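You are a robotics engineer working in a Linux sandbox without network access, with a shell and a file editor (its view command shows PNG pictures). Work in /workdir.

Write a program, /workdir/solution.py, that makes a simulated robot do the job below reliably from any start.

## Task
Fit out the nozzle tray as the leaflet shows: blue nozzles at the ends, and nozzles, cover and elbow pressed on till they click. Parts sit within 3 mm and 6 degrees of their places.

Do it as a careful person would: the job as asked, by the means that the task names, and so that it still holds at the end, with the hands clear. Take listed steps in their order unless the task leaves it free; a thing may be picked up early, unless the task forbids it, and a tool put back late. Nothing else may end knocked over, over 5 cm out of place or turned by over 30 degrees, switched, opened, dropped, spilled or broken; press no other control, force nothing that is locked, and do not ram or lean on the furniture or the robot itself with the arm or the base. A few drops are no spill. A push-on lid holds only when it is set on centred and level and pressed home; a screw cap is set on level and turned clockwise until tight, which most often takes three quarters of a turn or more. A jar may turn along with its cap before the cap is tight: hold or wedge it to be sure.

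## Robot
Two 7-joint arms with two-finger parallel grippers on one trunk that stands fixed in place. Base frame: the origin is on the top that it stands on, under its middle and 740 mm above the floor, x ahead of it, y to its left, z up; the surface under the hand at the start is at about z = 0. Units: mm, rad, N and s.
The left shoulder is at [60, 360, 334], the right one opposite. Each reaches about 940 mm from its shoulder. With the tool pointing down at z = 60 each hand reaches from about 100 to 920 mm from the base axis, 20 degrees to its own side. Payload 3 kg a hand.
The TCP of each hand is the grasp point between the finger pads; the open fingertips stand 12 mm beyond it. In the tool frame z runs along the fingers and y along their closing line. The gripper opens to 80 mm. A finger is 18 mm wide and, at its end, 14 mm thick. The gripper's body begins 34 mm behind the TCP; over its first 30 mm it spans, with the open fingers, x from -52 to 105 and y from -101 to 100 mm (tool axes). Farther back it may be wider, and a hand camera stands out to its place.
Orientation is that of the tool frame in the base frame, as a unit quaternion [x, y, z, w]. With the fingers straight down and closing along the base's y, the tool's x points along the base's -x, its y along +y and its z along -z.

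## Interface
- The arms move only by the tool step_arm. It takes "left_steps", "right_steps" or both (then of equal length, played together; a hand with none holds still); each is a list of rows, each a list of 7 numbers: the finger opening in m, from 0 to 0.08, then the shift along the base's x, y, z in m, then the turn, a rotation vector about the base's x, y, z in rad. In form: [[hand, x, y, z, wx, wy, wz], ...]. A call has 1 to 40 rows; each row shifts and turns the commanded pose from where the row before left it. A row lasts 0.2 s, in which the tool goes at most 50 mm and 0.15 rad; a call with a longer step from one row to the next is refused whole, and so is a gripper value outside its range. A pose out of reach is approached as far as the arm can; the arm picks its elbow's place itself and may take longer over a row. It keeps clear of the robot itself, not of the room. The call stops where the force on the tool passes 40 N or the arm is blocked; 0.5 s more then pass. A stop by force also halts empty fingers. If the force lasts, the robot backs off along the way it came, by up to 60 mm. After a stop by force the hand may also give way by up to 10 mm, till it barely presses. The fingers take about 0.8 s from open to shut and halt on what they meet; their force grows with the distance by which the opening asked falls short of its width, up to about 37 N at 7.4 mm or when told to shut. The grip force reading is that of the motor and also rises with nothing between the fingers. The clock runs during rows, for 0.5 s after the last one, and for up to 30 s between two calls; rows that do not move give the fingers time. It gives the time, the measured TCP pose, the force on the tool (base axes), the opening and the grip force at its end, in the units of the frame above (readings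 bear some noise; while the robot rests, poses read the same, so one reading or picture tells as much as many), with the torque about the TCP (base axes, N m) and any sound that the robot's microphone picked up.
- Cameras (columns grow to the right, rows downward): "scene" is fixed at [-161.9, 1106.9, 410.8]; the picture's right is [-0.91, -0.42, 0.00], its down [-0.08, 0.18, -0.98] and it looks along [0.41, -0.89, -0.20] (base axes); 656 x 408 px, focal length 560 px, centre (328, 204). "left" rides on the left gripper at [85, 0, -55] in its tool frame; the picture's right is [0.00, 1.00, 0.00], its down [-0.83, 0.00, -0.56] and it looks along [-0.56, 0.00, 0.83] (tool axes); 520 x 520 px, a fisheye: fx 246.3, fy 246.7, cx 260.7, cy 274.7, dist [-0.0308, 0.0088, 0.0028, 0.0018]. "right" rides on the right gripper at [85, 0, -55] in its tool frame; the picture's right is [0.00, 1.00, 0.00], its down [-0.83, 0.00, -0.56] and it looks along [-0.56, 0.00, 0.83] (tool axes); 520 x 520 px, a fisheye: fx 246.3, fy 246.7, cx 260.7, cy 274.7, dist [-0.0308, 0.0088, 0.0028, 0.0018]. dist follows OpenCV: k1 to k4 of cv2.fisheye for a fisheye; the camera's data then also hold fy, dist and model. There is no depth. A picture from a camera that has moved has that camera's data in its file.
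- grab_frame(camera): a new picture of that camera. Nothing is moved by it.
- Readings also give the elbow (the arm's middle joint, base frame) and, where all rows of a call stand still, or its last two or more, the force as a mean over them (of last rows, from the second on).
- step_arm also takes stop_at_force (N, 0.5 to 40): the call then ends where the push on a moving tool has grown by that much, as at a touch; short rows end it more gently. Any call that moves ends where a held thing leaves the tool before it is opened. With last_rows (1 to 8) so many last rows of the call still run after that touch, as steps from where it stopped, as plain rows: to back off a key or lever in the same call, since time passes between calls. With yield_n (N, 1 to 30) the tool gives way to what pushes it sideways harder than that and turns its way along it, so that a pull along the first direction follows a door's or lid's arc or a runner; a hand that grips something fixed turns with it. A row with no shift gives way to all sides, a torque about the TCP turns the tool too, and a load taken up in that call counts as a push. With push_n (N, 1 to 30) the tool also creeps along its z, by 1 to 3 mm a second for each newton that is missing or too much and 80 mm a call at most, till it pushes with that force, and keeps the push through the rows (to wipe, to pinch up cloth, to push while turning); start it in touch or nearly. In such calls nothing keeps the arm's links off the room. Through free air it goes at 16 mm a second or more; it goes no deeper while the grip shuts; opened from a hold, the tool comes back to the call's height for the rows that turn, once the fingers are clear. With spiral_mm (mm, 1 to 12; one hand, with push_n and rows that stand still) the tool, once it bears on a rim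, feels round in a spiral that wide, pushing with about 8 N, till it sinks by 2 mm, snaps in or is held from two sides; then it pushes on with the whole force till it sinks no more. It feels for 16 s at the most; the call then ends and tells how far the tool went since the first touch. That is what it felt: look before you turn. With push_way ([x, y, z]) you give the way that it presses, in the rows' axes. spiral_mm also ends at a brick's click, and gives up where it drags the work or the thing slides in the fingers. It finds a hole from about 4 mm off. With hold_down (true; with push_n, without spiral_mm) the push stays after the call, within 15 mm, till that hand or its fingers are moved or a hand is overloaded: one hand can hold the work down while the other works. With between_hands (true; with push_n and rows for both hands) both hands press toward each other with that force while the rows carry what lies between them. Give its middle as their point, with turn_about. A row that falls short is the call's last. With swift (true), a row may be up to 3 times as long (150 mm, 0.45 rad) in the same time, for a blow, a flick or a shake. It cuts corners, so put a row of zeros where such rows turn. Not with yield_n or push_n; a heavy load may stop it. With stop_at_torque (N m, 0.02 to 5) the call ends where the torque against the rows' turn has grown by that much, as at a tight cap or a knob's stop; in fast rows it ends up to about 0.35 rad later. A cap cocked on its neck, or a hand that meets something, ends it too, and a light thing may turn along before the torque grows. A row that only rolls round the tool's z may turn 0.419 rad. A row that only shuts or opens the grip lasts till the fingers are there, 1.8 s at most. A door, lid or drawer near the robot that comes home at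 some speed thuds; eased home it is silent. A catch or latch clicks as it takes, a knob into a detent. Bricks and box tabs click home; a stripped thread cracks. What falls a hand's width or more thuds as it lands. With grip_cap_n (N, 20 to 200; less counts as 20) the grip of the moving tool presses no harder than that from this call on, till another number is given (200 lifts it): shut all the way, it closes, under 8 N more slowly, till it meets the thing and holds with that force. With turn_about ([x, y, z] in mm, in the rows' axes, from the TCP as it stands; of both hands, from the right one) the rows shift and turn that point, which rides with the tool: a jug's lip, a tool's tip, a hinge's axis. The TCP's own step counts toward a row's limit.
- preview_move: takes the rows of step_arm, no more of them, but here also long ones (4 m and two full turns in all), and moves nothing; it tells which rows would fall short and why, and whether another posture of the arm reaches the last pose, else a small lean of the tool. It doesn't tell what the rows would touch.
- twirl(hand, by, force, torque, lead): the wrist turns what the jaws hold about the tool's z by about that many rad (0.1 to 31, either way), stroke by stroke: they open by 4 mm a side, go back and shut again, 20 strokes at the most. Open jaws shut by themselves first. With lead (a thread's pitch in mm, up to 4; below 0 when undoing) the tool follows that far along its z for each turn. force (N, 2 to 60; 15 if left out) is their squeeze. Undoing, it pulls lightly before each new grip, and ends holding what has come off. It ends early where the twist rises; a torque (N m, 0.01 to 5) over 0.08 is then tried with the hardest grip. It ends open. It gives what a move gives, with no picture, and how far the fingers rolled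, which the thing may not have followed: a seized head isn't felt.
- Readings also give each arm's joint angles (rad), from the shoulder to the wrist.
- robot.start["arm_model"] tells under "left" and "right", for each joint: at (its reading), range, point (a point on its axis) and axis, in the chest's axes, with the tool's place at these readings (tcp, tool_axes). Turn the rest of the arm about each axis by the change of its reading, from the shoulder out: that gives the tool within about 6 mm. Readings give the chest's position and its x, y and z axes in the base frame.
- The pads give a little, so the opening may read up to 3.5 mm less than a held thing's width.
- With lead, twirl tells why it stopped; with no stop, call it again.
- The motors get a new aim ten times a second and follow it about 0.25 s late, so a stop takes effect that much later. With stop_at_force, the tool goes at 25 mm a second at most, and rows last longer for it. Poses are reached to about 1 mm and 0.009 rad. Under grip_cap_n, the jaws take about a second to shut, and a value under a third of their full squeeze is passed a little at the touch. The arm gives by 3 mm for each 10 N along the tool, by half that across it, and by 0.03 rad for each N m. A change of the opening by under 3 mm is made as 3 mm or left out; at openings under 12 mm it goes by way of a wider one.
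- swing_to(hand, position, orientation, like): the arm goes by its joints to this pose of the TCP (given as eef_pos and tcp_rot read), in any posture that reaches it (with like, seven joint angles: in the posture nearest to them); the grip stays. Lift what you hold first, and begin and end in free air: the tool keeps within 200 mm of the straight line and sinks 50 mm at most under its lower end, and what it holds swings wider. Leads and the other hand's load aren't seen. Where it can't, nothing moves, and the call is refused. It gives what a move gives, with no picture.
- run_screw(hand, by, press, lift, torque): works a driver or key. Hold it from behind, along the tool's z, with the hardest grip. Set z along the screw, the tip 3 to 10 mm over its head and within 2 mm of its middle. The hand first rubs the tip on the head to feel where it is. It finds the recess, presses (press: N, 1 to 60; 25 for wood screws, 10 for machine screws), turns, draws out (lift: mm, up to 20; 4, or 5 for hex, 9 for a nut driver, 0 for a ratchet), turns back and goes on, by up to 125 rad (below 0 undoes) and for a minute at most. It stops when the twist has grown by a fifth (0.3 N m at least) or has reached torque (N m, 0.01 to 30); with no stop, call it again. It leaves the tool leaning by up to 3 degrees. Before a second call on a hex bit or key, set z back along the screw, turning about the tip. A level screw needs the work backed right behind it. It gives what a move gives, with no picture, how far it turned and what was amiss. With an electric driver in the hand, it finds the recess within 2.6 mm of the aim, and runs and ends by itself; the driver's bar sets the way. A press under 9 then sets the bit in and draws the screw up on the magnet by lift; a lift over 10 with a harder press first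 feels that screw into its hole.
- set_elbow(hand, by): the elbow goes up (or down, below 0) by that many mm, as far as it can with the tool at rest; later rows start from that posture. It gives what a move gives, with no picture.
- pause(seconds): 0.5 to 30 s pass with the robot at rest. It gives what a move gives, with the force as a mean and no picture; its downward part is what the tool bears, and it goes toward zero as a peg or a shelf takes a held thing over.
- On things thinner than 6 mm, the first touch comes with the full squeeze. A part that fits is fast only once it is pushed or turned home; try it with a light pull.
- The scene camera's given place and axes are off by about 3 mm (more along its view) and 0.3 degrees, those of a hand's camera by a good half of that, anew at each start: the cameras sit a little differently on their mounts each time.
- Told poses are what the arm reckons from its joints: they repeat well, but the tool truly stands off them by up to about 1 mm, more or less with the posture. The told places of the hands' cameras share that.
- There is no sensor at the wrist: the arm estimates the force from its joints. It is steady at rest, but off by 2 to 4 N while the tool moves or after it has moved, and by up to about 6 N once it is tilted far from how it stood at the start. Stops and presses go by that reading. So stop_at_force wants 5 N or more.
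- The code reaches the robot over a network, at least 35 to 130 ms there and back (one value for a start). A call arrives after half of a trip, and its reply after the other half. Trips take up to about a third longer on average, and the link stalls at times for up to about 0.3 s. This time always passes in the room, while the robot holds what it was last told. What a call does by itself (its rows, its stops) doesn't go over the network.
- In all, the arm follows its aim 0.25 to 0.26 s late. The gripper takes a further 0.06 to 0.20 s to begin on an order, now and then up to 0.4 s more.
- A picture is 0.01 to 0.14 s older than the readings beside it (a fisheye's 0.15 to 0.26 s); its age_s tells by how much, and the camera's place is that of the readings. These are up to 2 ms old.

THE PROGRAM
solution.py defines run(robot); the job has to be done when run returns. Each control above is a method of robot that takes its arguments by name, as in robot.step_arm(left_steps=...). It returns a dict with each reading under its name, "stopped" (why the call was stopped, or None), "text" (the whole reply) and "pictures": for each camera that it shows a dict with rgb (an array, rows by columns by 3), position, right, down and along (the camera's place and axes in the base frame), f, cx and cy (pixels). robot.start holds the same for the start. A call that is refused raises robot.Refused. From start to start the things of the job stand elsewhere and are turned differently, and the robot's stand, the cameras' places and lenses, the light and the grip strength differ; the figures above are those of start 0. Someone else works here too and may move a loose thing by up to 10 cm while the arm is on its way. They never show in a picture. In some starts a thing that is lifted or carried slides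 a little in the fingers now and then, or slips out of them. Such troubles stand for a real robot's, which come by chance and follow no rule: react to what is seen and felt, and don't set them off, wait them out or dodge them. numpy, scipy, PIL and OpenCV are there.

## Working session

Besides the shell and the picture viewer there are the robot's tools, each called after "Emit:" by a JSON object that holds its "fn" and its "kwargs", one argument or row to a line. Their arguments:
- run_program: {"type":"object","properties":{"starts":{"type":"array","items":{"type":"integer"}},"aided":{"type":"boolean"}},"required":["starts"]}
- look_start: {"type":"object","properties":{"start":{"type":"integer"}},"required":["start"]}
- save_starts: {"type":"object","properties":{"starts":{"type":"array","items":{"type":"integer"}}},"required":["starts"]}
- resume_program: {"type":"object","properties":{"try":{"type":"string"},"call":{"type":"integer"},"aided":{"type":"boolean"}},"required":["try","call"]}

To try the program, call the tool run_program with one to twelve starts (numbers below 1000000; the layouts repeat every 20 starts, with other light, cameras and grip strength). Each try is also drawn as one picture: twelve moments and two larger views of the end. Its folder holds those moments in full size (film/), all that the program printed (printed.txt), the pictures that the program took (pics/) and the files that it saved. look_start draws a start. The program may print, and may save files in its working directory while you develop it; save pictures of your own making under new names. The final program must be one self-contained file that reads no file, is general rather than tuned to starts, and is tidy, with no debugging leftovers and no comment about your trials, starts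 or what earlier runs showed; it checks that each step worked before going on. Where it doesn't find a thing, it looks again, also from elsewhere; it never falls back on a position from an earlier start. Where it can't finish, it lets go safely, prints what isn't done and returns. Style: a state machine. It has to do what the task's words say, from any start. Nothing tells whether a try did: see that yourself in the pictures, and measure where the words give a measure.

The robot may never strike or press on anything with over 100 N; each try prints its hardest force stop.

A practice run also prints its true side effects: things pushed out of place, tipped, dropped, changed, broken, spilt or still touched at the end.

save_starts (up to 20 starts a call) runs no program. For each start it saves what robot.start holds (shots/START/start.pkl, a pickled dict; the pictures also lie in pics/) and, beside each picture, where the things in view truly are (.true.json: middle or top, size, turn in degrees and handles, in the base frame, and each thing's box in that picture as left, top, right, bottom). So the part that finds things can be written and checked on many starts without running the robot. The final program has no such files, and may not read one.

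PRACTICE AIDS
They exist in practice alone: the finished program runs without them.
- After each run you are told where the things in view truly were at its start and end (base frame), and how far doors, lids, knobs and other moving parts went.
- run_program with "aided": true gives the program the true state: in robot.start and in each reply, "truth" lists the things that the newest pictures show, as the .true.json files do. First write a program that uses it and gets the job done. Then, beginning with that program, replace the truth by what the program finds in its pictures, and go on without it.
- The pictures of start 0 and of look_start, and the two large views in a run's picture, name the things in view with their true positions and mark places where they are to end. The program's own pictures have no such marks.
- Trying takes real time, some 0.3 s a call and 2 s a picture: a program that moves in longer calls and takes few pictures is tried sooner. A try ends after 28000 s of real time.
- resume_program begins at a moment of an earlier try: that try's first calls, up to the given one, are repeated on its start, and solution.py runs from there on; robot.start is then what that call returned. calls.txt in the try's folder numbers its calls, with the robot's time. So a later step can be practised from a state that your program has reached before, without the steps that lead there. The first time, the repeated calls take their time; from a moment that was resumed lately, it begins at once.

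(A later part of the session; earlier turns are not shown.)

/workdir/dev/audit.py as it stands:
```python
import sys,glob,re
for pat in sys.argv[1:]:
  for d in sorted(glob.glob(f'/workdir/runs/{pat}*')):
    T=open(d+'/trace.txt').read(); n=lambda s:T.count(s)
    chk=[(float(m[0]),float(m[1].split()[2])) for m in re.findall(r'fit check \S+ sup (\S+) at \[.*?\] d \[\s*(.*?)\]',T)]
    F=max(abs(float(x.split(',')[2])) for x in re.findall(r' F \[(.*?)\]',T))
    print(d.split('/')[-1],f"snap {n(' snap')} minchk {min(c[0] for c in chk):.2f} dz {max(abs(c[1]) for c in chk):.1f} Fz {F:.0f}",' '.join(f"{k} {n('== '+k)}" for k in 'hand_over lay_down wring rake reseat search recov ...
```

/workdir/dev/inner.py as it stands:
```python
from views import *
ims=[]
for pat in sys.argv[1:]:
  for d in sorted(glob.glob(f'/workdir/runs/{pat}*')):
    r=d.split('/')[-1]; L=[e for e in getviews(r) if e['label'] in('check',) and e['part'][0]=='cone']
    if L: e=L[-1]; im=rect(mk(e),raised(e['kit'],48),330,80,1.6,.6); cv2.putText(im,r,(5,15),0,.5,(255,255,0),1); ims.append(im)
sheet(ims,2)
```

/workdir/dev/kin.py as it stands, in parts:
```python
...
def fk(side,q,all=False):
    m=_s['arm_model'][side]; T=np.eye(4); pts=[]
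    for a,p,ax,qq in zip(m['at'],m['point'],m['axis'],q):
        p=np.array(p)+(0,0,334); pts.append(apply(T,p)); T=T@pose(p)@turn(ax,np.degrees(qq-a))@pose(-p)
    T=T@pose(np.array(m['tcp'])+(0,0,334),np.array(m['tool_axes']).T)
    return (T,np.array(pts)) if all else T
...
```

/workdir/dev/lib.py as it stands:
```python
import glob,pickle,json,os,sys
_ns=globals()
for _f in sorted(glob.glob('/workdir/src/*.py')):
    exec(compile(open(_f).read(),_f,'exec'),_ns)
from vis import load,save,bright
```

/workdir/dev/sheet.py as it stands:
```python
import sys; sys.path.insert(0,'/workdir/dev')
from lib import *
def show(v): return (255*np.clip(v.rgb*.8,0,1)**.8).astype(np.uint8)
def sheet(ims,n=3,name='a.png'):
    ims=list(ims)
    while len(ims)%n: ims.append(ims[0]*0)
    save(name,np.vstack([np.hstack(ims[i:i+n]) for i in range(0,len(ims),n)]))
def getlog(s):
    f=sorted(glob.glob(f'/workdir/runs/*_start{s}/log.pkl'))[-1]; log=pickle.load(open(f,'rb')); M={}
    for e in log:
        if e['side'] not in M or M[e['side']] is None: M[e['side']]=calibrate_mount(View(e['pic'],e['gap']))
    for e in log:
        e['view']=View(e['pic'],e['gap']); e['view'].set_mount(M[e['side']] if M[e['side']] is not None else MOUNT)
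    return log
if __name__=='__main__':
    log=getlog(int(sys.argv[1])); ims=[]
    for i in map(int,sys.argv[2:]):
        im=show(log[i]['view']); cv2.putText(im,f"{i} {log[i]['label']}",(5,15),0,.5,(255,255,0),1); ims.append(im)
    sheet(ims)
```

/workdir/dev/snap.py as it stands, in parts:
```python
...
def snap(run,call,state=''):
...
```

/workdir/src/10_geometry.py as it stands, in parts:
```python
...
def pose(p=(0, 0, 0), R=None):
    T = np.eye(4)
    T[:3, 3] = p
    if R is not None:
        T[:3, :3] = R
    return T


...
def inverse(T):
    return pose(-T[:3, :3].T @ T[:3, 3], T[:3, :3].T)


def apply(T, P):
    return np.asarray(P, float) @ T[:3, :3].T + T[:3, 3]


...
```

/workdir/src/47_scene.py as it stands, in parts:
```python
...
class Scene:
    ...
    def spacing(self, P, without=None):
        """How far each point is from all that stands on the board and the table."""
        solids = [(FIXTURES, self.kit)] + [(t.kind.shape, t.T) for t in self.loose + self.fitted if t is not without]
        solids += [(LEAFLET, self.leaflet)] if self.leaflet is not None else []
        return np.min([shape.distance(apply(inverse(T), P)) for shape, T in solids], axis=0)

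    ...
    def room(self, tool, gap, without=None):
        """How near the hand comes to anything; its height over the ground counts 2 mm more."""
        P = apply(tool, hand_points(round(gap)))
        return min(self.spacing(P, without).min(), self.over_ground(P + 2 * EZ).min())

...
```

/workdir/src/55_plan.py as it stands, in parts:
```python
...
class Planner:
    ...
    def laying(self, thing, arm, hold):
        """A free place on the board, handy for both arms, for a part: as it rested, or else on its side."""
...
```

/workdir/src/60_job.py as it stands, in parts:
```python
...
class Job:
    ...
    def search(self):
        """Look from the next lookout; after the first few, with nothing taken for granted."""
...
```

```bash
cd /workdir; python dev/audit.py 067; cat > /tmp/sn.py <<'E'
import glob,re,collections
R=collections.defaultdict(list)
for d in sorted(glob.glob('/workdir/runs/06[2467]*/trace.txt')):
    L=open(d).read().splitlines(); st=kind=None
    for i,l in enumerate(L):
        if l.startswith('=='): st=l.split()[1]; kind=l[l.index('[')+1:l.index(']')]
        if ' snap' in l:
            f=lambda s:float(re.search(r' F \[(.*?)\]',s)[1].split(',')[2]) if ' F [' in s else 0
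            R[kind].append((max(f(l),f(L[i-1])),st,d.split('/')[-2]))
for k,v in R.items():
    v.sort(); print(k,len(v),'median',v[len(v)//2][0],v[-4:],collections.Counter(x[1] for x in v))
E
python /tmp/sn.py; cd dev; python inner.py 067
```

```text
067_start103 snap 8 minchk 0.63 dz 0.8 Fz 24 hand_over 3 lay_down 2 wring 7 search 2 recover 2 thudthud
067_start104 snap 8 minchk 0.75 dz 0.9 Fz 25 hand_over 5 lay_down 2 wring 7 
067_start105 snap 8 minchk 0.56 dz 0.7 Fz 21 hand_over 8 lay_down 5 wring 7 search 3 recover 3 thudthudthud
067_start106 snap 8 minchk 0.65 dz 0.9 Fz 21 hand_over 5 lay_down 3 wring 7 
067_start107 snap 8 minchk 0.69 dz 0.4 Fz 19 hand_over 7 lay_down 7 wring 8 rake 1 search 1 recover 1 thud
067_start108 snap 8 minchk 0.66 dz 0.7 Fz 19 hand_over 5 lay_down 2 wring 7 search 1 recover 1 thud
067_start109 snap 8 minchk 0.57 dz 0.9 Fz 21 hand_over 4 lay_down 2 wring 7 
067_start116 snap 8 minchk 0.66 dz 0.9 Fz 20 hand_over 6 lay_down 6 wring 6 search 1 recover 1 
067_start127 snap 8 minchk 0.60 dz 0.6 Fz 20 hand_over 7 lay_down 6 wring 7 rake 2 search 1 recover 1 
067_start128 snap 8 minchk 0.64 dz 1.0 Fz 20 hand_over 4 lay_down 2 wring 7 search 2 recover 2 thud
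067_start129 snap 8 minchk 0.61 dz 0.6 Fz 21 hand_over 4 lay_down 2 wring 7 
067_start136 snap 8 minchk 0.70 dz 0.9 Fz 21 hand_over 6 lay_down 5 wring 7 
white nozzle 153 median 15.3 [(19.9, 'push_home', '062_start70'), (19.9, 'push_home', '067_start103'), (20.4, 'push_home', '067_start109'), (20.6, 'push_home', '066_start97')] Counter({'push_home': 138, 'wring': 15})
blue nozzle 76 median 15.2 [(18.6, 'push_home', '064_start88'), (18.8, 'push_home', '062_start77'), (19.3, 'push_home', '064_start89'), (20.8, 'push_home', '066_start92')] Counter({'push_home': 74, 'release': 1, 'wring': 1})
cover 38 median 18.3 [(23.7, 'push_home', '064_start88'), (24.8, 'push_home', '064_start84'), (25.2, 'push_home', '067_start104'), (25.5, 'push_home', '066_start95')] Counter({'push_home': 38})
elbow 38 median 19.7 [(24.1, 'push_home', '066_start97'), (24.6, 'press', '064_start84'), (24.7, 'push_home', '064_start89'), (25.7, 'press', '066_start101')] Counter({'push_home': 36, 'press': 2})
```

View /workdir/v/a.png

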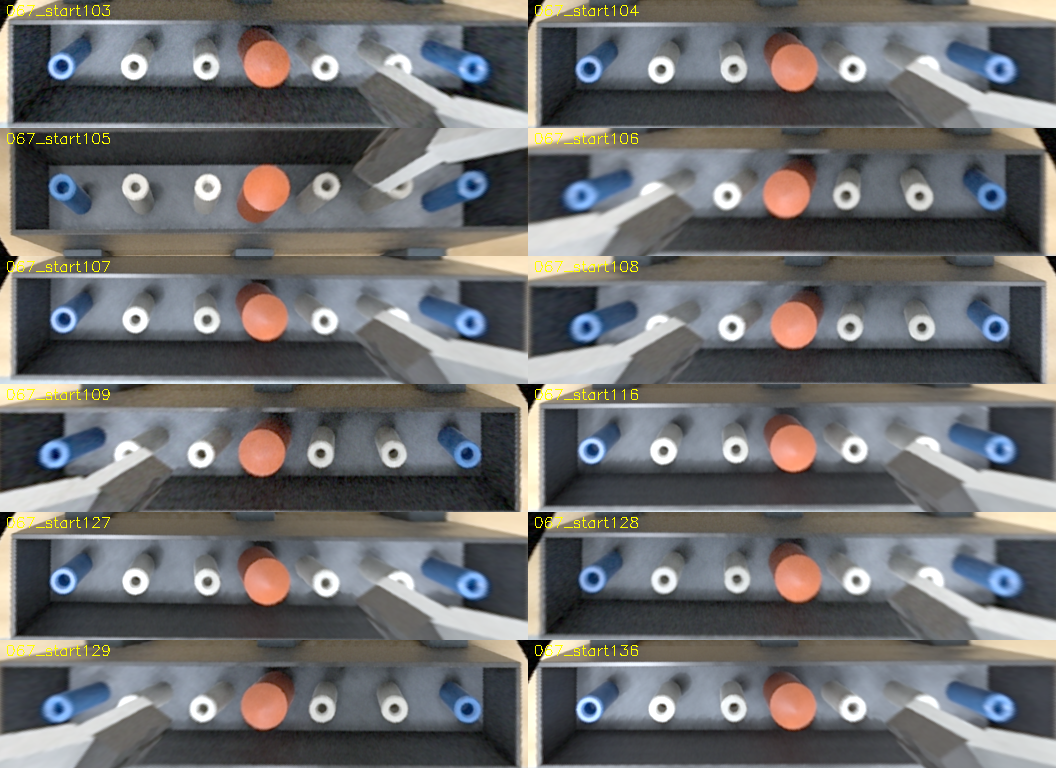

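Emit:
{"fn": "run_program", "kwargs": {
  "starts": [5001,5002,5003,5004,5005,5010,5011,5012,5013,5014,5018,5019]
}}

```text
start 5001: the program ran to its end; ended at 1066 s after 538 calls; force stops 0; side effects: none; picture: runs/068_start5001/film.png
truly, at the start (base frame, mm): tray liner middle [440.0, 80.0, 30.0], turned -90.0 degrees; splash cone middle [509.0, -21.0, 14.0], turned 89.0 degrees; white drip nozzle middle [355.0, 237.0, 20.0], turned -169.0 degrees; white drip nozzle middle [311.0, 107.0, 20.0], turned 161.0 degrees; blue drip nozzle middle [378.0, 186.0, 20.0], turned 62.0 degrees; white drip nozzle middle [340.0, 68.0, 28.0], turned -90.0 degrees; white drip nozzle middle [388.0, -19.0, 20.0], turned 44.0 degrees; blue drip nozzle middle [366.0, 34.0, 20.0], turned -17.0 degrees; tray cover middle [440.0, -300.0, 25.0], turned -90.0 degrees; feed elbow middle [371.0, -398.0, 20.0], turned 97.0 degrees; tray leaflet middle [620.0, -110.0, 133.0], turned -90.0 degrees; tray kit board middle [335.0, -110.0, 16.0], turned -90.0 degrees; nozzle tray middle [250.0, -110.0, 35.0], turned -90.0 degrees
truly, at the end (base frame, mm): tray cover middle [250.0, -111.0, 65.0], turned -90.0 degrees; feed elbow middle [250.0, -121.0, 83.0], turned -91.0 degrees
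The tray is fitted out.

start 5002: the program ran to its end; ended at 916 s after 457 calls; force stops 0; side effects: none; picture: runs/068_start5002/film.png
truly, at the start (base frame, mm): tray liner middle [440.0, 80.0, 30.0], turned -90.0 degrees; splash cone middle [328.0, -245.0, 23.0], turned 41.0 degrees; white drip nozzle middle [310.0, 205.0, 20.0], turned -131.0 degrees; white drip nozzle middle [340.0, 112.0, 28.0], turned -90.0 degrees; blue drip nozzle middle [340.0, 156.0, 28.0], turned -90.0 degrees; white drip nozzle middle [379.0, 16.0, 20.0], turned -117.0 degrees; white drip nozzle middle [338.0, -94.0, 20.0], turned -26.0 degrees; blue drip nozzle middle [375.0, -34.0, 20.0], turned 82.0 degrees; tray cover middle [440.0, -300.0, 25.0], turned -90.0 degrees; feed elbow middle [335.0, -350.0, 31.0], turned -90.0 degrees; tray leaflet middle [618.0, -85.0, 133.0], turned -91.0 degrees; tray kit board middle [335.0, -110.0, 16.0], turned -90.0 degrees
truly, at the end (base frame, mm): tray cover middle [251.0, -111.0, 65.0], turned -90.0 degrees; feed elbow middle [251.0, -121.0, 83.0], turned -90.0 degrees
The tray is fitted out.

start 5003: the program ran to its end; ended at 851 s after 444 calls; force stops 0; side effects: none; picture: runs/068_start5003/film.png
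truly, at the start (base frame, mm): tray liner middle [440.0, 80.0, 30.0], turned -90.0 degrees; splash cone middle [330.0, -259.0, 23.0], turned -105.0 degrees; white drip nozzle middle [367.0, 232.0, 20.0], turned -21.0 degrees; white drip nozzle middle [340.0, 112.0, 28.0], turned -90.0 degrees; blue drip nozzle middle [340.0, 156.0, 28.0], turned -90.0 degrees; white drip nozzle middle [367.0, 69.0, 20.0], turned 160.0 degrees; white drip nozzle middle [340.0, -20.0, 28.0], turned -90.0 degrees; blue drip nozzle middle [340.0, 24.0, 28.0], turned -90.0 degrees; tray cover middle [468.0, -248.0, 25.0], turned -87.0 degrees; feed elbow middle [390.0, -420.0, 20.0], turned -85.0 degrees; tray leaflet middle [623.0, -105.0, 133.0], turned -89.0 degrees; tray kit board middle [335.0, -110.0, 16.0], turned -90.0 degrees
truly, at the end (base frame, mm): tray cover middle [250.0, -111.0, 65.0], turned -90.0 degrees; feed elbow middle [250.0, -121.0, 83.0], turned -90.0 degrees
white nozzle: it is not under the hand
The tray is fitted out.

start 5004: the program ran to its end; ended at 1017 s after 416 calls; force stops 8, the hardest at 276 N; side effects: none; picture: runs/068_start5004/film.png
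truly, at the start (base frame, mm): tray liner middle [440.0, 80.0, 30.0], turned -90.0 degrees; splash cone middle [344.0, -275.0, 23.0], turned -73.0 degrees; white drip nozzle middle [318.0, 254.0, 20.0], turned 25.0 degrees; white drip nozzle middle [370.0, 121.0, 20.0], turned 78.0 degrees; blue drip nozzle middle [340.0, 156.0, 28.0], turned -90.0 degrees; white drip nozzle middle [385.0, 89.0, 20.0], turned -6.0 degrees; white drip nozzle middle [331.0, -63.0, 20.0], turned 86.0 degrees; blue drip nozzle middle [340.0, 24.0, 28.0], turned -90.0 degrees; tray cover middle [442.0, -246.0, 25.0], turned -94.0 degrees; feed elbow middle [373.0, -333.0, 20.0], turned -71.0 degrees; tray leaflet middle [612.0, -103.0, 133.0], turned -90.0 degrees; tray kit board middle [335.0, -110.0, 16.0], turned -90.0 degrees; nozzle tray middle [250.0, -110.0, 35.0], turned -90.0 degrees
truly, at the end (base frame, mm): tray liner middle [250.0, -110.0, 40.0], turned -90.0 degrees; splash cone middle [344.0, -275.0, 23.0], turned -73.0 degrees; white drip nozzle middle [250.0, -30.0, 38.0], turned 115.0 degrees; white drip nozzle middle [250.0, -191.0, 37.0], turned 136.0 degrees; blue drip nozzle middle [418.0, 29.0, 20.0], turned -60.0 degrees; white drip nozzle middle [250.0, -147.0, 37.0], turned 6.0 degrees; white drip nozzle middle [250.0, -74.0, 37.0], turned -112.0 degrees; blue drip nozzle middle [250.0, 13.0, 37.0], turned -121.0 degrees; tray cover middle [442.0, -246.0, 25.0], turned -94.0 degrees; feed elbow middle [373.0, -333.0, 20.0], turned -71.0 degrees
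white nozzle: it has slipped out of the fingers
blue nozzle: the right arm was halted: stopped in row 5 (right hand): the held thing left the tool; the commanded pose is now the measured one
blue nozzle: the fingers closed to 15.0 mm, not on 8 mm
blue nozzle: the fingers closed to 0.0 mm, not on 8 mm
blue nozzle: the fingers closed to 0.0 mm, not on 8 mm
blue nozzle: the right arm was halted: stopped in row 13 (right hand): the force on the tool passed its limit at 113 N (the readings are from after the stop); the commanded pose is now the measured one
blue nozzle: the right arm was halted: stopped in row 5 (right hand): the force on the tool passed its limit at 258 N (the readings are from after the stop); the commanded pose is now the measured one
blue nozzle: the right arm was halted: stopped in row 5 (right hand): the force on the tool passed its limit at 66 N (the readings are from after the stop); the commanded pose is now the measured one
blue nozzle: the right arm was halted: stopped in row 5 (right hand): the force on the tool passed its limit at 158 N (the readings are from after the stop); the commanded pose is now the measured one
blue nozzle: the right arm was halted: stopped in row 5 (right hand): the force on the tool passed its limit at 276 N (the readings are from after the stop); the commanded pose is now the measured one
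blue nozzle: the right arm was halted: stopped in row 5 (right hand): the force on the tool passed its limit at 112 N (the readings are from after the stop); the commanded pose is now the measured one
Not done: blue nozzle, cone, cover, elbow

start 5005: the program ran to its end; ended at 1131 s after 505 calls; force stops 0; side effects: none; picture: runs/068_start5005/film.png
truly, at the start (base frame, mm): tray liner middle [440.0, 80.0, 30.0], turned -90.0 degrees; splash cone middle [375.0, -191.0, 23.0], turned 151.0 degrees; white drip nozzle middle [340.0, 200.0, 28.0], turned -90.0 degrees; white drip nozzle middle [340.0, 112.0, 28.0], turned -90.0 degrees; blue drip nozzle middle [311.0, 153.0, 20.0], turned -114.0 degrees; white drip nozzle middle [377.0, 56.0, 20.0], turned 145.0 degrees; white drip nozzle middle [366.0, -45.0, 20.0], turned -143.0 degrees; blue drip nozzle middle [381.0, -5.0, 20.0], turned -73.0 degrees; tray cover middle [440.0, -300.0, 25.0], turned -90.0 degrees; feed elbow middle [362.0, -434.0, 20.0], turned -114.0 degrees; tray leaflet middle [622.0, -52.0, 133.0], turned -93.0 degrees; tray kit board middle [335.0, -110.0, 16.0], turned -90.0 degrees
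truly, at the end (base frame, mm): tray cover middle [251.0, -111.0, 65.0], turned -90.0 degrees; feed elbow middle [251.0, -121.0, 83.0], turned -90.0 degrees
The tray is fitted out.

start 5010: the program ran to its end; ended at 961 s after 508 calls; force stops 0; side effects: none; picture: runs/068_start5010/film.png
truly, at the start (base frame, mm): tray liner middle [440.0, 80.0, 30.0], turned -90.0 degrees; splash cone middle [350.0, -168.0, 23.0], turned 67.0 degrees; white drip nozzle middle [370.0, 236.0, 20.0], turned 87.0 degrees; white drip nozzle middle [384.0, 130.0, 20.0], turned 31.0 degrees; blue drip nozzle middle [309.0, 174.0, 20.0], turned 126.0 degrees; white drip nozzle middle [362.0, 56.0, 20.0], turned 103.0 degrees; white drip nozzle middle [347.0, -91.0, 20.0], turned 129.0 degrees; blue drip nozzle middle [375.0, -4.0, 20.0], turned 65.0 degrees; tray cover middle [440.0, -300.0, 25.0], turned -90.0 degrees; feed elbow middle [374.0, -339.0, 20.0], turned -8.0 degrees; tray leaflet middle [628.0, -130.0, 133.0], turned -89.0 degrees; tray kit board middle [335.0, -110.0, 16.0], turned -90.0 degrees; nozzle tray middle [250.0, -110.0, 35.0], turned -90.0 degrees
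truly, at the end (base frame, mm): tray cover middle [251.0, -110.0, 65.0], turned -90.0 degrees; feed elbow middle [251.0, -120.0, 83.0], turned -90.0 degrees
The tray is fitted out.

start 5011: the program ran to its end; ended at 923 s after 473 calls; force stops 0; side effects: none; picture: runs/068_start5011/film.png
truly, at the start (base frame, mm): tray liner middle [440.0, 80.0, 30.0], turned -90.0 degrees; splash cone middle [325.0, -142.0, 23.0], turned -173.0 degrees; white drip nozzle middle [334.0, 240.0, 20.0], turned 160.0 degrees; white drip nozzle middle [340.0, 112.0, 28.0], turned -90.0 degrees; blue drip nozzle middle [315.0, 184.0, 20.0], turned 51.0 degrees; white drip nozzle middle [340.0, 68.0, 28.0], turned -90.0 degrees; white drip nozzle middle [343.0, -89.0, 20.0], turned -87.0 degrees; blue drip nozzle middle [336.0, -61.0, 20.0], turned -38.0 degrees; tray cover middle [440.0, -300.0, 25.0], turned -90.0 degrees; feed elbow middle [370.0, -404.0, 20.0], turned 52.0 degrees; tray leaflet middle [615.0, -155.0, 133.0], turned -91.0 degrees; tray kit board middle [335.0, -110.0, 16.0], turned -90.0 degrees
truly, at the end (base frame, mm): tray cover middle [251.0, -110.0, 65.0], turned -90.0 degrees; feed elbow middle [251.0, -120.0, 83.0], turned -90.0 degrees
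white nozzle: it is not under the hand
The tray is fitted out.

start 5012: the program ran to its end; ended at 1113 s after 538 calls; force stops 1, the hardest at 40 N; side effects: none; picture: runs/068_start5012/film.png
truly, at the start (base frame, mm): tray liner middle [440.0, 80.0, 30.0], turned -90.0 degrees; splash cone middle [326.0, -263.0, 23.0], turned 93.0 degrees; white drip nozzle middle [340.0, 200.0, 28.0], turned -90.0 degrees; white drip nozzle middle [340.0, 112.0, 28.0], turned -90.0 degrees; blue drip nozzle middle [369.0, 171.0, 20.0], turned -178.0 degrees; white drip nozzle middle [365.0, 67.0, 20.0], turned -120.0 degrees; white drip nozzle middle [380.0, -2.0, 20.0], turned -63.0 degrees; blue drip nozzle middle [340.0, 24.0, 28.0], turned -90.0 degrees; tray cover middle [440.0, -300.0, 25.0], turned -90.0 degrees; feed elbow middle [337.0, -445.0, 20.0], turned -121.0 degrees; tray leaflet middle [615.0, -104.0, 133.0], turned -91.0 degrees; tray kit board middle [335.0, -110.0, 16.0], turned -90.0 degrees; nozzle tray middle [250.0, -110.0, 35.0], turned -90.0 degrees
truly, at the end (base frame, mm): tray cover middle [251.0, -111.0, 65.0], turned -90.0 degrees; feed elbow middle [251.0, -121.0, 83.0], turned -90.0 degrees
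white nozzle: the right arm was halted: stopped in row 12 (right hand): the held thing left the tool; the commanded pose is now the measured one
cone: it is not under the hand
cover: it does not sit in its seat
The tray is fitted out.

start 5013: the program ran to its end; ended at 1049 s after 513 calls; force stops 0; side effects: none; picture: runs/068_start5013/film.png
truly, at the start (base frame, mm): tray liner middle [440.0, -20.0, 30.0], turned -90.0 degrees; splash cone middle [386.0, -234.0, 23.0], turned 12.0 degrees; white drip nozzle middle [389.0, 133.0, 20.0], turned 0.0 degrees; white drip nozzle middle [379.0, 27.0, 20.0], turned 176.0 degrees; blue drip nozzle middle [340.0, 56.0, 28.0], turned -90.0 degrees; white drip nozzle middle [340.0, -32.0, 28.0], turned -90.0 degrees; white drip nozzle middle [351.0, -189.0, 20.0], turned 174.0 degrees; blue drip nozzle middle [375.0, -52.0, 20.0], turned -115.0 degrees; tray cover middle [469.0, -339.0, 25.0], turned 93.0 degrees; feed elbow middle [355.0, -470.0, 20.0], turned -158.0 degrees; tray leaflet middle [630.0, -206.0, 133.0], turned -89.0 degrees; tray kit board middle [335.0, -210.0, 16.0], turned -90.0 degrees; nozzle tray middle [250.0, -210.0, 35.0], turned -90.0 degrees
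truly, at the end (base frame, mm): tray cover middle [250.0, -211.0, 65.0], turned 90.0 degrees; feed elbow middle [250.0, -221.0, 83.0], turned -90.0 degrees
cover: the right arm was halted: stopped in row 4 (right hand): the held thing left the tool; the commanded pose is now the measured one
cover: the right arm was halted: stopped in row 5 (right hand): the held thing left the tool; the commanded pose is now the measured one
elbow: the right arm was halted: stopped in row 12 (right hand): the held thing left the tool; the commanded pose is now the measured one
The tray is fitted out.

start 5014: the program ran to its end; ended at 1148 s after 507 calls; force stops 0; side effects: none; picture: runs/068_start5014/film.png
truly, at the start (base frame, mm): tray liner middle [440.0, 180.0, 30.0], turned -90.0 degrees; splash cone middle [334.0, -192.0, 23.0], turned -27.0 degrees; white drip nozzle middle [367.0, 291.0, 20.0], turned -142.0 degrees; white drip nozzle middle [387.0, 238.0, 20.0], turned -118.0 degrees; blue drip nozzle middle [311.0, 276.0, 20.0], turned -121.0 degrees; white drip nozzle middle [340.0, 168.0, 28.0], turned -90.0 degrees; white drip nozzle middle [353.0, 22.0, 20.0], turned 45.0 degrees; blue drip nozzle middle [360.0, 47.0, 20.0], turned -161.0 degrees; tray cover middle [440.0, -200.0, 25.0], turned -90.0 degrees; feed elbow middle [368.0, -310.0, 20.0], turned -116.0 degrees; tray leaflet middle [618.0, -9.0, 133.0], turned -91.0 degrees; tray kit board middle [335.0, -10.0, 16.0], turned -90.0 degrees
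truly, at the end (base frame, mm): tray cover middle [250.0, -10.0, 65.0], turned -90.0 degrees; feed elbow middle [250.0, -20.0, 83.0], turned -90.0 degrees
The tray is fitted out.

start 5018: the program ran to its end; ended at 1121 s after 490 calls; force stops 0; side effects: none; picture: runs/068_start5018/film.png
truly, at the start (base frame, mm): tray liner middle [440.0, 80.0, 30.0], turned -90.0 degrees; splash cone middle [350.0, -269.0, 23.0], turned -24.0 degrees; white drip nozzle middle [359.0, 235.0, 20.0], turned 45.0 degrees; white drip nozzle middle [311.0, 101.0, 20.0], turned 95.0 degrees; blue drip nozzle middle [383.0, 177.0, 20.0], turned 119.0 degrees; white drip nozzle middle [391.0, 72.0, 20.0], turned 69.0 degrees; white drip nozzle middle [389.0, 10.0, 20.0], turned 53.0 degrees; blue drip nozzle middle [340.0, 24.0, 28.0], turned -90.0 degrees; tray cover middle [417.0, -243.0, 25.0], turned 91.0 degrees; feed elbow middle [336.0, -372.0, 20.0], turned 25.0 degrees; tray leaflet middle [620.0, -34.0, 133.0], turned -91.0 degrees; tray kit board middle [335.0, -110.0, 16.0], turned -90.0 degrees
truly, at the end (base frame, mm): tray cover middle [251.0, -111.0, 65.0], turned 90.0 degrees; feed elbow middle [251.0, -121.0, 83.0], turned -90.0 degrees
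The tray is fitted out.

start 5019: the program ran to its end; ended at 928 s after 489 calls; force stops 0; side effects: none; picture: runs/068_start5019/film.png
truly, at the start (base frame, mm): tray liner middle [440.0, 80.0, 30.0], turned -90.0 degrees; splash cone middle [332.0, -193.0, 23.0], turned -156.0 degrees; white drip nozzle middle [347.0, 240.0, 20.0], turned -74.0 degrees; white drip nozzle middle [340.0, 112.0, 28.0], turned -90.0 degrees; blue drip nozzle middle [374.0, 137.0, 20.0], turned 60.0 degrees; white drip nozzle middle [388.0, 76.0, 20.0], turned -19.0 degrees; white drip nozzle middle [359.0, -79.0, 20.0], turned -41.0 degrees; blue drip nozzle middle [380.0, 28.0, 20.0], turned 55.0 degrees; tray cover middle [440.0, -300.0, 25.0], turned -90.0 degrees; feed elbow middle [384.0, -352.0, 20.0], turned -85.0 degrees; tray leaflet middle [614.0, -61.0, 133.0], turned -90.0 degrees; tray kit board middle [335.0, -110.0, 16.0], turned -90.0 degrees
truly, at the end (base frame, mm): tray cover middle [251.0, -111.0, 65.0], turned -90.0 degrees; feed elbow middle [251.0, -121.0, 83.0], turned -90.0 degrees
cone: it is not under the hand
The tray is fitted out.
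```

```bash
cd /workdir; T=runs/068_start5004/trace.txt; n=$(grep -n "not on 8 mm" $T | head -1 | cut -d: -f1); sed -n "$((n-22)),\$p" $T | grep -v "fit \(find_in\|lifted\)" | cut -c1-190 | head -150
```

```text
== check [blue nozzle] t=785.0 call=359
   joints left [249.  14. 100.] yaw -120 lean 0 [ 0.9  0.1  0.2  2.7 -0.   0.3 -1. ]
   view 61 left check tool [249.5  13.7  99.7] aimerr [ 0.1 -0.2 -0.3]
   fit check drip sup 0.70 at [250.2  13.7  33.7] d [-0.1  0.   0.5]
== choose [blue nozzle] t=788.8 call=361
   part [315.8 128.7  28.5] up=False sc=0.86 grip right cost 9.4 w8.0 o20 at [311.9 126.2  48.7] yaw 32 lean 15 room 3.3 cpu 1.4
== inspect [blue nozzle] t=788.8 call=361
   joints left [330. 600. 430.] yaw -0 lean 0 [-0.3 -0.7 -0.4  2.4 -0.2  1.4 -0.5]
   joints right [367. 161. 105.] yaw 32 lean 0 [ 0.7  0.5  0.4  2.  -0.3  0.7  0.7]
   view 62 right inspect tool [365.1 160.7 104.6] aimerr [-0.5  0.  -0.4]
   fit inspect drip sup 0.76 at [311.5 126.5  36.6] d [-3.1 -1.4  4.8]
   part [312.  127.1  26.9] up=False sc=0.73 grip right cost 11.6 w8.0 o20 at [311.7 126.9  48.1] yaw 30 lean 15 room 5.0 cpu 9.0
== approach [blue nozzle] t=800.8 call=364
   joints right [312. 127.  90.] yaw 30 lean 15 [ 0.6  0.5  0.5  2.  -0.1  0.8  0.6]
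   view 63 right approach tool [310.7 126.5  90.3] aimerr [-0.7 -0.3  0.1]
   fit approach drip sup 0.50 at [311.5 126.5  30.3] d [-0.1 -0.4 -0.1]
== pick [blue nozzle] t=811.5 call=366
   joints right [311. 126.  82.] yaw 30 lean 15 [ 0.6  0.6  0.5  2.  -0.1  0.8  0.6]
   feel right {'stop_at_force': 8} at [311.2 126.5  47.7] goal [311.3 126.3  48. ] F [1.7, 0.4, 1.3] gap 20.0   
   grip right  at [311.2 126.5  47.8] goal [311.3 126.3  48. ] F [1.5, 0.3, 1.5] gap 15.0   
   !! Trouble the fingers closed to 15.0 mm, not on 8 mm
== recover [blue nozzle] t=817.2 call=369
   grip right  at [311.2 126.5  47.7] goal [311.3 126.3  48. ] F [1.8, 0.5, 1.3] gap 19.9   
   joints right [329. 137. 125.] yaw 30 lean 15 [ 0.6  0.5  0.5  2.  -0.1  0.9  0.6]
== choose [blue nozzle] t=820.7 call=371
   part [312.  126.7  26.7] up=False sc=0.73 grip right cost 11.4 w8.0 o20 at [311.4 126.4  47.9] yaw 30 lean 15 room 4.9 cpu 6.2
== inspect [blue nozzle] t=820.7 call=371
   joints right [364. 156. 105.] yaw 30 lean 0 [ 0.7  0.5  0.4  2.  -0.3  0.6  0.7]
   view 64 right inspect tool [363.5 156.3 105.6] aimerr [-0.6 -0.   0.4]
   fit inspect drip sup 0.97 at [310.7 126.6  37.7] d [-0.8  0.1  7.4]
   part [311.3 126.9  34.2] up=False sc=0.97 grip right cost 10.9 w8.0 o20 at [310.  126.3  55.3] yaw 25 lean 15 room 4.5 cpu 5.4
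== approach [blue nozzle] t=828.4 call=373
   joints right [310. 126.  97.] yaw 25 lean 15 [ 0.6  0.5  0.5  2.1 -0.1  0.8  0.7]
   view 65 right approach tool [309.5 126.7  97.6] aimerr [-0.5  0.3  0.3]
   fit approach drip sup 0.68 at [311.7 127.   37.7] d [ 1.   0.4 -0. ]
== pick [blue nozzle] t=835.5 call=375
   joints right [311. 127.  89.] yaw 24 lean 15 [ 0.6  0.5  0.5  2.1 -0.1  0.8  0.7]
   feel right {'stop_at_force': 8} at [310.9 126.5  56.2] goal [311.  126.8  55.3] F [-0.6, -0.5, 2.3] gap 19.9   
   grip right  at [310.9 126.5  56.2] goal [311.  126.8  55.3] F [-0.7, -0.4, 2.2] gap 0.0   
   !! Trouble the fingers closed to 0.0 mm, not on 8 mm
== recover [blue nozzle] t=841.3 call=378
   grip right  at [310.9 126.5  56.2] goal [311.  126.8  55.3] F [-0.8, -0.5, 2.4] gap 4.0   
   joints right [330. 135. 133.] yaw 24 lean 15 [ 0.6  0.5  0.5  2.  -0.1  0.9  0.7]
== choose [blue nozzle] t=844.8 call=380
   part [312.4 127.2  34.2] up=False sc=0.97 grip right cost 11.0 w8.0 o20 at [311.  126.7  55.3] yaw 22 lean 15 room 4.5 cpu 4.3
== inspect [blue nozzle] t=844.8 call=380
   joints right [368. 150. 105.] yaw 22 lean 0 [ 0.7  0.5  0.3  2.  -0.3  0.6  0.8]
   view 66 right inspect tool [368.  149.3 105.2] aimerr [-0.2 -0.2  0.2]
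   fit inspect drip sup 0.95 at [310.4 126.5  38.9] d [-1.3 -0.5  1.3]
   part [311.1 126.7  35.4] up=False sc=0.95 grip right cost 11.4 w8.0 o20 at [309.5 126.2  56.5] yaw 17 lean 15 room 4.4 cpu 5.2
== approach [blue nozzle] t=850.6 call=382
   joints right [310. 126.  98.] yaw 17 lean 15 [ 0.6  0.5  0.4  2.1 -0.   0.8  0.8]
   view 67 right approach tool [309.2 126.7  99.1] aimerr [-0.2  0.4  0.5]
   fit approach drip sup 0.66 at [311.2 126.8  38.9] d [ 0.8  0.3 -0. ]
== pick [blue nozzle] t=857.6 call=384
   joints right [310. 127.  90.] yaw 16 lean 15 [ 0.6  0.5  0.4  2.1 -0.   0.8  0.8]
   feel right {'stop_at_force': 8} at [310.5 126.8  56.4] goal [310.3 126.6  56.4] F [0.6, 0.7, 1.7] gap 20.4   
   grip right  at [310.5 126.7  56.5] goal [310.3 126.6  56.4] F [2.0, 1.4, 1.0] gap 0.0   
   !! Trouble the fingers closed to 0.0 mm, not on 8 mm
== recover [blue nozzle] t=863.5 call=387
   grip right  at [310.5 126.7  56.4] goal [310.3 126.6  56.4] F [2.1, 1.4, 1.0] gap 4.0   
   joints right [330. 132. 134.] yaw 16 lean 15 [ 0.6  0.4  0.4  2.  -0.   0.9  0.8]
== choose [blue nozzle] t=867.2 call=389
   part [312.  126.9  35.4] up=False sc=0.95 grip right cost 10.8 w8.0 o20 at [310.3 126.5  56.4] yaw 13 lean 15 room 4.4 cpu 3.8
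== inspect [blue nozzle] t=867.2 call=389
   joints right [370. 141. 105.] yaw 13 lean 0 [ 0.7  0.5  0.3  2.1 -0.2  0.6  0.9]
   view 68 right inspect tool [370.  141.2 105.2] aimerr [-0.2  0.1  0.1]
   fit inspect drip sup 0.95 at [310.5 126.2  38.9] d [-0.7 -0.5 -0. ]
   part [311.3 126.4  35.4] up=False sc=0.95 grip right cost 11.8 w16.0 o28 at [311.4 126.5  47.6] yaw 14 lean 15 room 6.0 cpu 5.2
== approach [blue nozzle] t=872.5 call=391
   joints right [311. 126.  90.] yaw 14 lean 15 [ 0.6  0.5  0.4  2.1 -0.   0.8  0.8]
   view 69 right approach tool [311.5 126.   89.6] aimerr [ 0.1 -0.4  0. ]
   fit approach drip sup 0.58 at [311.1 126.2  38.8] d [-0.5  0.  -0.1]
== pick [blue nozzle] t=879.4 call=393
   joints right [312. 126.  82.] yaw 15 lean 15 [ 0.6  0.5  0.4  2.1 -0.   0.8  0.8]
   feel right {'stop_at_force': 8} at [312.2 126.3  47.9] goal [312.  126.4  47.5] F [1.0, 1.2, 1.5] gap 28.1   
   grip right  at [312.2 126.3  48. ] goal [312.  126.4  47.5] F [1.0, 1.1, 1.7] gap 14.3   
   joints right [312. 126.  78.] yaw 15 lean 15 [ 0.6  0.5  0.4  2.1 -0.   0.8  0.8]
== route [blue nozzle] t=887.1 call=397
== lay_down [blue nozzle] t=887.1 call=397
   joints right [410.  24.  63.] yaw 30 lean 48 [-0.6  1.2  1.2  2.5 -2.6  1.1  1.8]
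   slide right  at [409.9  24.5  62.8] goal [409.4  24.7  44.5] F [-0.2, -1.2, 1.5] gap 13.9  the force on the tool passed its limit at 113 N (t 
   !! Trouble the right arm was halted: stopped in row 13 (right hand): the force on the tool passed its limit at 113 N (the readings are from after the stop); the commanded pose is now the 
== recover [blue nozzle] t=905.7 call=398
   joints right [410.  24.  93.] yaw 30 lean 48 [-0.6  1.2  1.3  2.5 -2.5  1.1  1.8]
== route [blue nozzle] t=907.2 call=399
== lay_down [blue nozzle] t=907.2 call=399
   joints right [411.  25.  63.] yaw 30 lean 48 [-0.6  1.2  1.2  2.5 -2.6  1.1  1.8]
   slide right  at [410.7  25.5  62.9] goal [409.4  24.7  44.5] F [0.2, 1.2, 0.0] gap 13.9  the force on the tool passed its limit at 258 N (t 
   !! Trouble the right arm was halted: stopped in row 5 (right hand): the force on the tool passed its limit at 258 N (the readings are from after the stop); the commanded pose is now the m
== recover [blue nozzle] t=922.1 call=400
   joints right [411.  25.  93.] yaw 30 lean 48 [-0.6  1.2  1.3  2.5 -2.5  1.1  1.8]
== route [blue nozzle] t=923.5 call=401
== lay_down [blue nozzle] t=923.5 call=401
   joints right [410.  25.  63.] yaw 30 lean 48 [-0.6  1.2  1.2  2.5 -2.6  1.1  1.8]
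   slide right  at [410.   25.3  63. ] goal [409.4  24.7  44.5] F [0.9, -1.4, 2.5] gap 13.9  the force on the tool passed its limit at 66 N (th 
   !! Trouble the right arm was halted: stopped in row 5 (right hand): the force on the tool passed its limit at 66 N (the readings are from after the stop); the commanded pose is now the me
== recover [blue nozzle] t=939.0 call=402
   joints right [410.  25.  93.] yaw 30 lean 48 [-0.6  1.2  1.3  2.5 -2.5  1.1  1.8]
== route [blue nozzle] t=940.4 call=403
== lay_down [blue nozzle] t=940.4 call=403
   joints right [409.  24.  63.] yaw 30 lean 48 [-0.6  1.2  1.2  2.5 -2.6  1.1  1.8]
   slide right  at [408.9  24.5  63.1] goal [409.4  24.7  44.5] F [-0.5, 0.0, 0.0] gap 13.9  the force on the tool passed its limit at 158 N (t 
   !! Trouble the right arm was halted: stopped in row 5 (right hand): the force on the tool passed its limit at 158 N (the readings are from after the stop); the commanded pose is now the m
== recover [blue nozzle] t=954.4 call=404
   joints right [409.  24.  93.] yaw 30 lean 48 [-0.6  1.2  1.3  2.5 -2.5  1.1  1.8]
== route [blue nozzle] t=955.9 call=405
== lay_down [blue nozzle] t=955.9 call=405
   joints right [408.  23.  57.] yaw 32 lean 44 [-0.6  1.2  1.2  2.5 -2.5  1.1  1.8]
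   slide right  at [408.4  23.3  57.1] goal [409.4  24.7  44.5] F [0.4, -1.8, 4.3] gap 13.9  the force on the tool passed its limit at 276 N (t 
   !! Trouble the right arm was halted: stopped in row 5 (right hand): the force on the tool passed its limit at 276 N (the readings are from after the stop); the commanded pose is now the m
== recover [blue nozzle] t=970.4 call=406
   joints right [408.  23.  87.] yaw 32 lean 44 [-0.6  1.2  1.3  2.5 -2.5  1.1  1.8]
== route [blue nozzle] t=972.4 call=407
== lay_down [blue nozzle] t=972.4 call=407
   joints right [411.  25.  63.] yaw 29 lean 48 [-0.6  1.2  1.2  2.5 -2.6  1.1  1.8]
   slide right  at [411.2  24.9  62.8] goal [409.4  24.7  44.5] F [-0.3, -1.1, 2.4] gap 13.9  the force on the tool passed its limit at 112 N (t 
   !! Trouble the right arm was halted: stopped in row 5 (right hand): the force on the tool passed its limit at 112 N (the readings are from after the stop); the commanded pose is now the m
== finish [blue nozzle] t=987.1 call=408
   joints right [411.  25.  93.] yaw 29 lean 48 [-0.6  1.2  1.3  2.5 -2.5  1.1  1.8]
== lay_down [blue nozzle] t=988.5 call=409
   joints right [409.  25.  63.] yaw 30 lean 48 [-0.6  1.2  1.2  2.5 -2.6  1.1  1.9]
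   slide right  at [409.4  25.3  63.3] goal [409.4  24.7  44.5] F [1.0, -4.0, 5.8] gap 13.9  the force on the tool passed its limit at 223 N (t 
   !! Trouble the right arm was halted: stopped in row 5 (right hand): the force on the tool passed its limit at 223 N (the readings are from after the stop); the commanded pose is now the m
   feel right {'stop_at_force': 8} at [410.4  24.9  62.3] goal [409.4  25.3  12. ] F [-0.3, -1.2, -0.4] gap 13.9  the force on the tool passed its limit at 48 N (th 
   grip right  at [410.2  24.9  62.3] goal [410.4  24.9  62.3] F [-0.8, -0.9, -0.4] gap 18.9   
   joints right [410.  25.  92.] yaw 31 lean 48 [-0.6  1.2  1.3  2.5 -2.5  1.1  1.8]
   joints right [410.  25. 430.] yaw 30 lean 0 [-0.6  1.   2.   1.9 -0.9  1.7  1. ]
   swing right [-0.6  1.   2.   1.9 -0.9  1.7  1. ] -> [ 0.7 -0.1  0.1  2.   0.   1.3  0.3] err [-0.1 -0.5 -0.4]
   joints right [ 330. -600.  430.] yaw 0 lean 0 [ 0.2 -0.9 -0.7  2.4 -0.5  1.5 -0.2]
END 1016.6 ['blue nozzle', 'cone', 'cover', 'elbow']
```

View /workdir/runs/068_start5004/film.png

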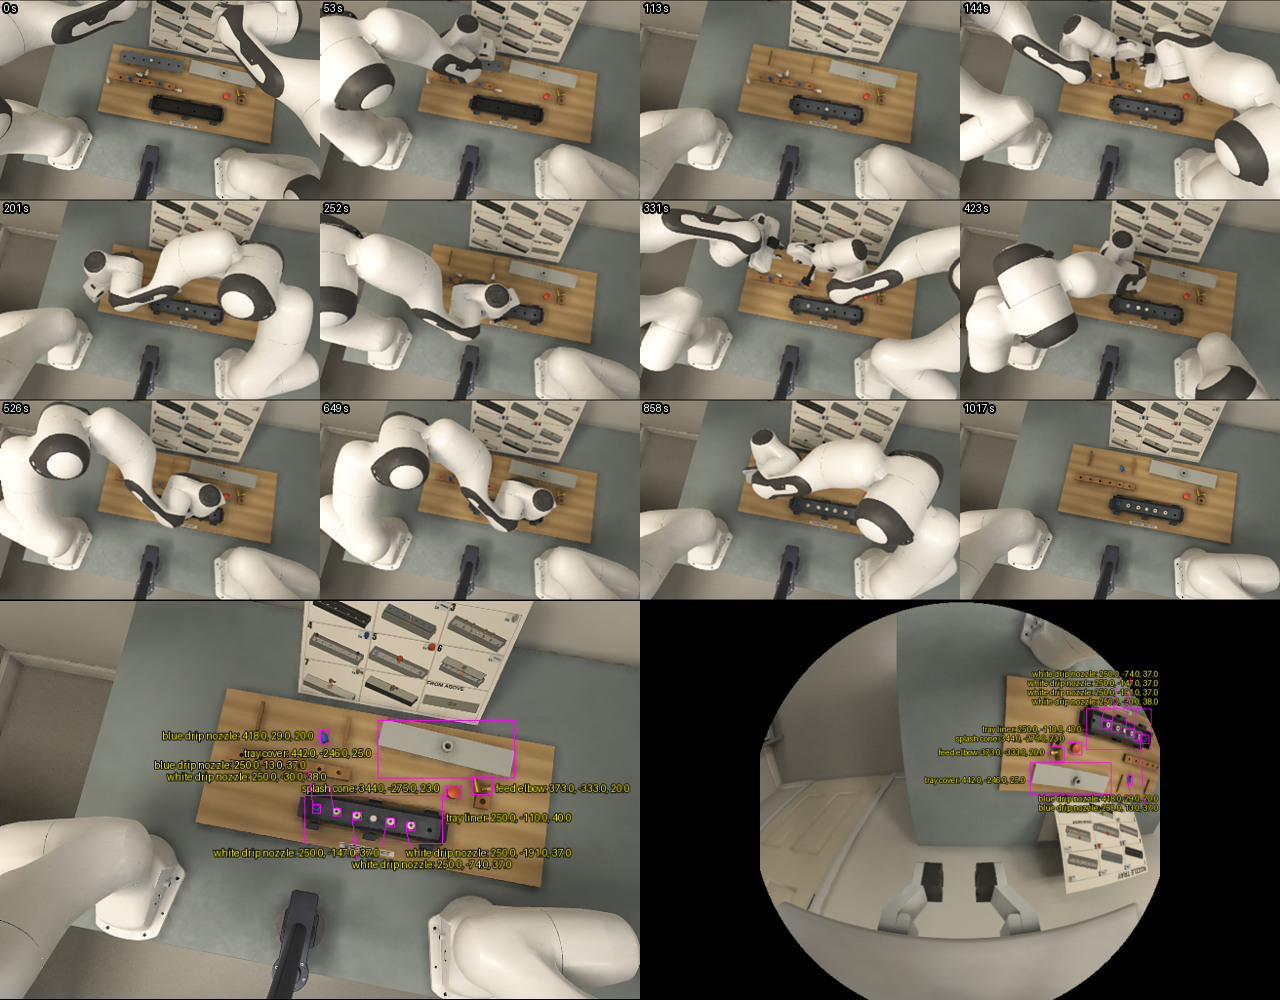

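```bash
cd /workdir/dev; cat snap.py; cat kin.py; cat tflip.py | head -40
```

```text
from lib import *
import io,base64
_FIXED=list(PARTS)+[EMPTY_TRAY]+list(STEPS)
def snap(run,call,state=''):
    for l in open(glob.glob(f'/workdir/runs/{run}*/snaps.txt')[-1]):
        c,s,b=l.split()
        if int(c)==call and s.startswith(state):
            class U(pickle.Unpickler):
                def persistent_load(s,i): return None if i in('robot','none') else globals()[i[1:]] if i[0]=='c' else _FIXED[int(i)]
                def find_class(s,m,n): return globals()[n] if n in globals() and not m.startswith(('numpy','builtins','collections')) else super().find_class(m,n)
            return U(io.BytesIO(base64.b64decode(b))).load()[1]
from lib import *
import pickle
from scipy.optimize import least_squares
_s=pickle.load(open('/workdir/shots/23/start.pkl','rb'))
def fk(side,q,all=False):
    m=_s['arm_model'][side]; T=np.eye(4); pts=[]
    for a,p,ax,qq in zip(m['at'],m['point'],m['axis'],q):
        p=np.array(p)+(0,0,334); pts.append(apply(T,p)); T=T@pose(p)@turn(ax,np.degrees(qq-a))@pose(-p)
    T=T@pose(np.array(m['tcp'])+(0,0,334),np.array(m['tool_axes']).T)
    return (T,np.array(pts)) if all else T
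RNG=np.array(_s['arm_model']['left']['range'])
def ik(side,T,like,w=0.01):
    def f(q):
        A=fk(side,q); return np.r_[(A-T)[:3,3]/100,rotation_between(A,T)*2,w*(q-like)]
    r=least_squares(f,np.clip(like,RNG[:,0]+.01,RNG[:,1]-.01),bounds=RNG.T); return r.x,np.linalg.norm(f(r.x)[:6])
def margin(q): return np.minimum(q-RNG[:,0],RNG[:,1]-q).min()
def cond(side,q):
    A=fk(side,q); J=np.array([np.r_[(fk(side,q+1e-4*e)-A)[:3,3]/300,rotation_between(A,fk(side,q+1e-4*e))]/1e-4 for e in np.eye(7)]).T
    return np.linalg.svd(J)[1][-1]
if __name__=='__main__':
  rng=np.random.default_rng(0)
  for x,y,z,v,gl in ((390,-50,125,0,45),(390,-60,140,25,40),(390,-120,140,55,30)):
    G=pointing_down((x,y,z),90+v)@turn(EY,-gl); part=G@pose((-12,0,0))@turn(EY,-90)@turn(EZ,90)
    for g in WHITE_NOZZLE.top_grips():
        t=part@g; print((x,y,z,v,gl),'yaw',round(yaw_of(t))); sols=[]
        for k in range(25):
            q,e=ik('left',t,rng.uniform(RNG[:,0],RNG[:,1])*(.6,.6,.6,1,.8,.6,1),0.02)
            if e<.01 and abs(q[0])<2.3: sols.append((round(min(margin(q),.5)+cond('left',q),2),round(margin(q),2),round(cond('left',q),2),q.round(1).tolist(),fk('left',q,1)[1][3].round().tolist()))
        for s in sorted(sols)[::-1][:3]: print('   ',*s)
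from db import *
for s in range(40,60):
    sc=scene_of(entries(s)[-1],.6); pl=Planner(sc,[FA('left'),FA('right')]); o=f'{s} y0 {sc.kit[1,3]:.0f} leaf {sc.leaflet[0,3]:.0f}'
    for k,st in enumerate(STEPS):
        ts=[t for t in sc.loose if t.kind is st.kind]
        if not ts: continue
        t=ts[0]
        if st.kind.plate:
            if t.T[:3,0]@sc.kit[:3,0]<0: t.T=t.T@turn(EZ,180)
            for turns in ([0],[180]):
                full=st.kind.turns; seatings=Planner.seatings
                Planner.seatings=lambda self,step,arm,hold:[c for c in seatings(self,step,arm,hold) if abs(abs(heading(c.pose[:3,0]))-turns[0])<1]
                g=pl.picking(st,t); Planner.seatings=seatings
                o+=f" | {st.kind.name[:2]}{turns[0]} {g.arm.side[0]} {g.cost:.1f} y{yaw_of(g.tool):.0f} r{g.room:.1f}"
        sc.loose.remove(t); sc.fitted.append(Thing(st.kind,sc.seat(st)))
    print(o)
```

```bash
cd /workdir/dev; cat > /tmp/c1.py <<'E'
from snap import *
from kin import fk,ik
np.set_printoptions(suppress=True,precision=1)
j=snap('068_start5004',397,'lay_down'); arm=j.holder; sc=j.scene
print('part',j.part.T[:3,2].round(2),j.part.upside_down,'hold',j.hold.round(2))
ch=j.planner.laying(j.part,arm,j.hold); tool=ch.pose@inverse(j.hold)
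print(ch.cost,'tool',tool.round(2),'room',sc.room(tool,45),'wrist',apply(tool,(0,0,-200)),'cam',apply(tool,(107,0,-42)))
print('rest axis',ch.pose[:3,2].round(2))
j2=snap('068_start5004',398,'recover'); q=j2.right.readings['right_joint angles']; print(q,j2.right.readings['right_elbow'])
T,P=fk('right',q,True); print(T[:3,3]); print(P)
print('spacing',sc.spacing(P), 'leaflet',sc.leaflet[:3,3])
E
PYTHONPATH=.:$PYTHONPATH python /tmp/c1.py; python views.py 068_start5004 62 64 69
```

```text
part [ 0.2  0.1 -1. ] True hold [[ 0.8 -0.3 -0.5 -1.2]
 [ 0.3  1.   0.   0. ]
 [ 0.4 -0.1  0.9  9.2]
 [ 0.   0.   0.   1. ]]
70.60232646318852 tool [[ -0.6  -0.5   0.6 409.4]
 [ -0.3   0.9   0.4  24.7]
 [ -0.7  -0.   -0.7  29.5]
 [  0.    0.    0.    1. ]] room -19.876302755305506 wrist [280.6 -49.6 163.4] cam [320.3 -26.7 -21.9]
rest axis [ 0.8  0.5 -0.3]
[-0.565, 1.234, 1.187, 2.499, -2.616, 1.107, 1.836] [361.0, -460.9, 409.0]
[411.4  24.1  63.1]
[[  60.  -360.   334. ]
 [  60.  -360.   334. ]
 [ 311.9 -519.8  438.4]
 [ 361.4 -460.7  409.3]
 [ 333.9 -117.9  219.4]
 [ 333.9 -117.9  219.4]
 [ 347.1  -12.7  130.3]]
spacing [333.3 333.3 401.2 343.5 170.2 170.2  98.7] leaflet [ 515.7 -106.     0. ]
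```

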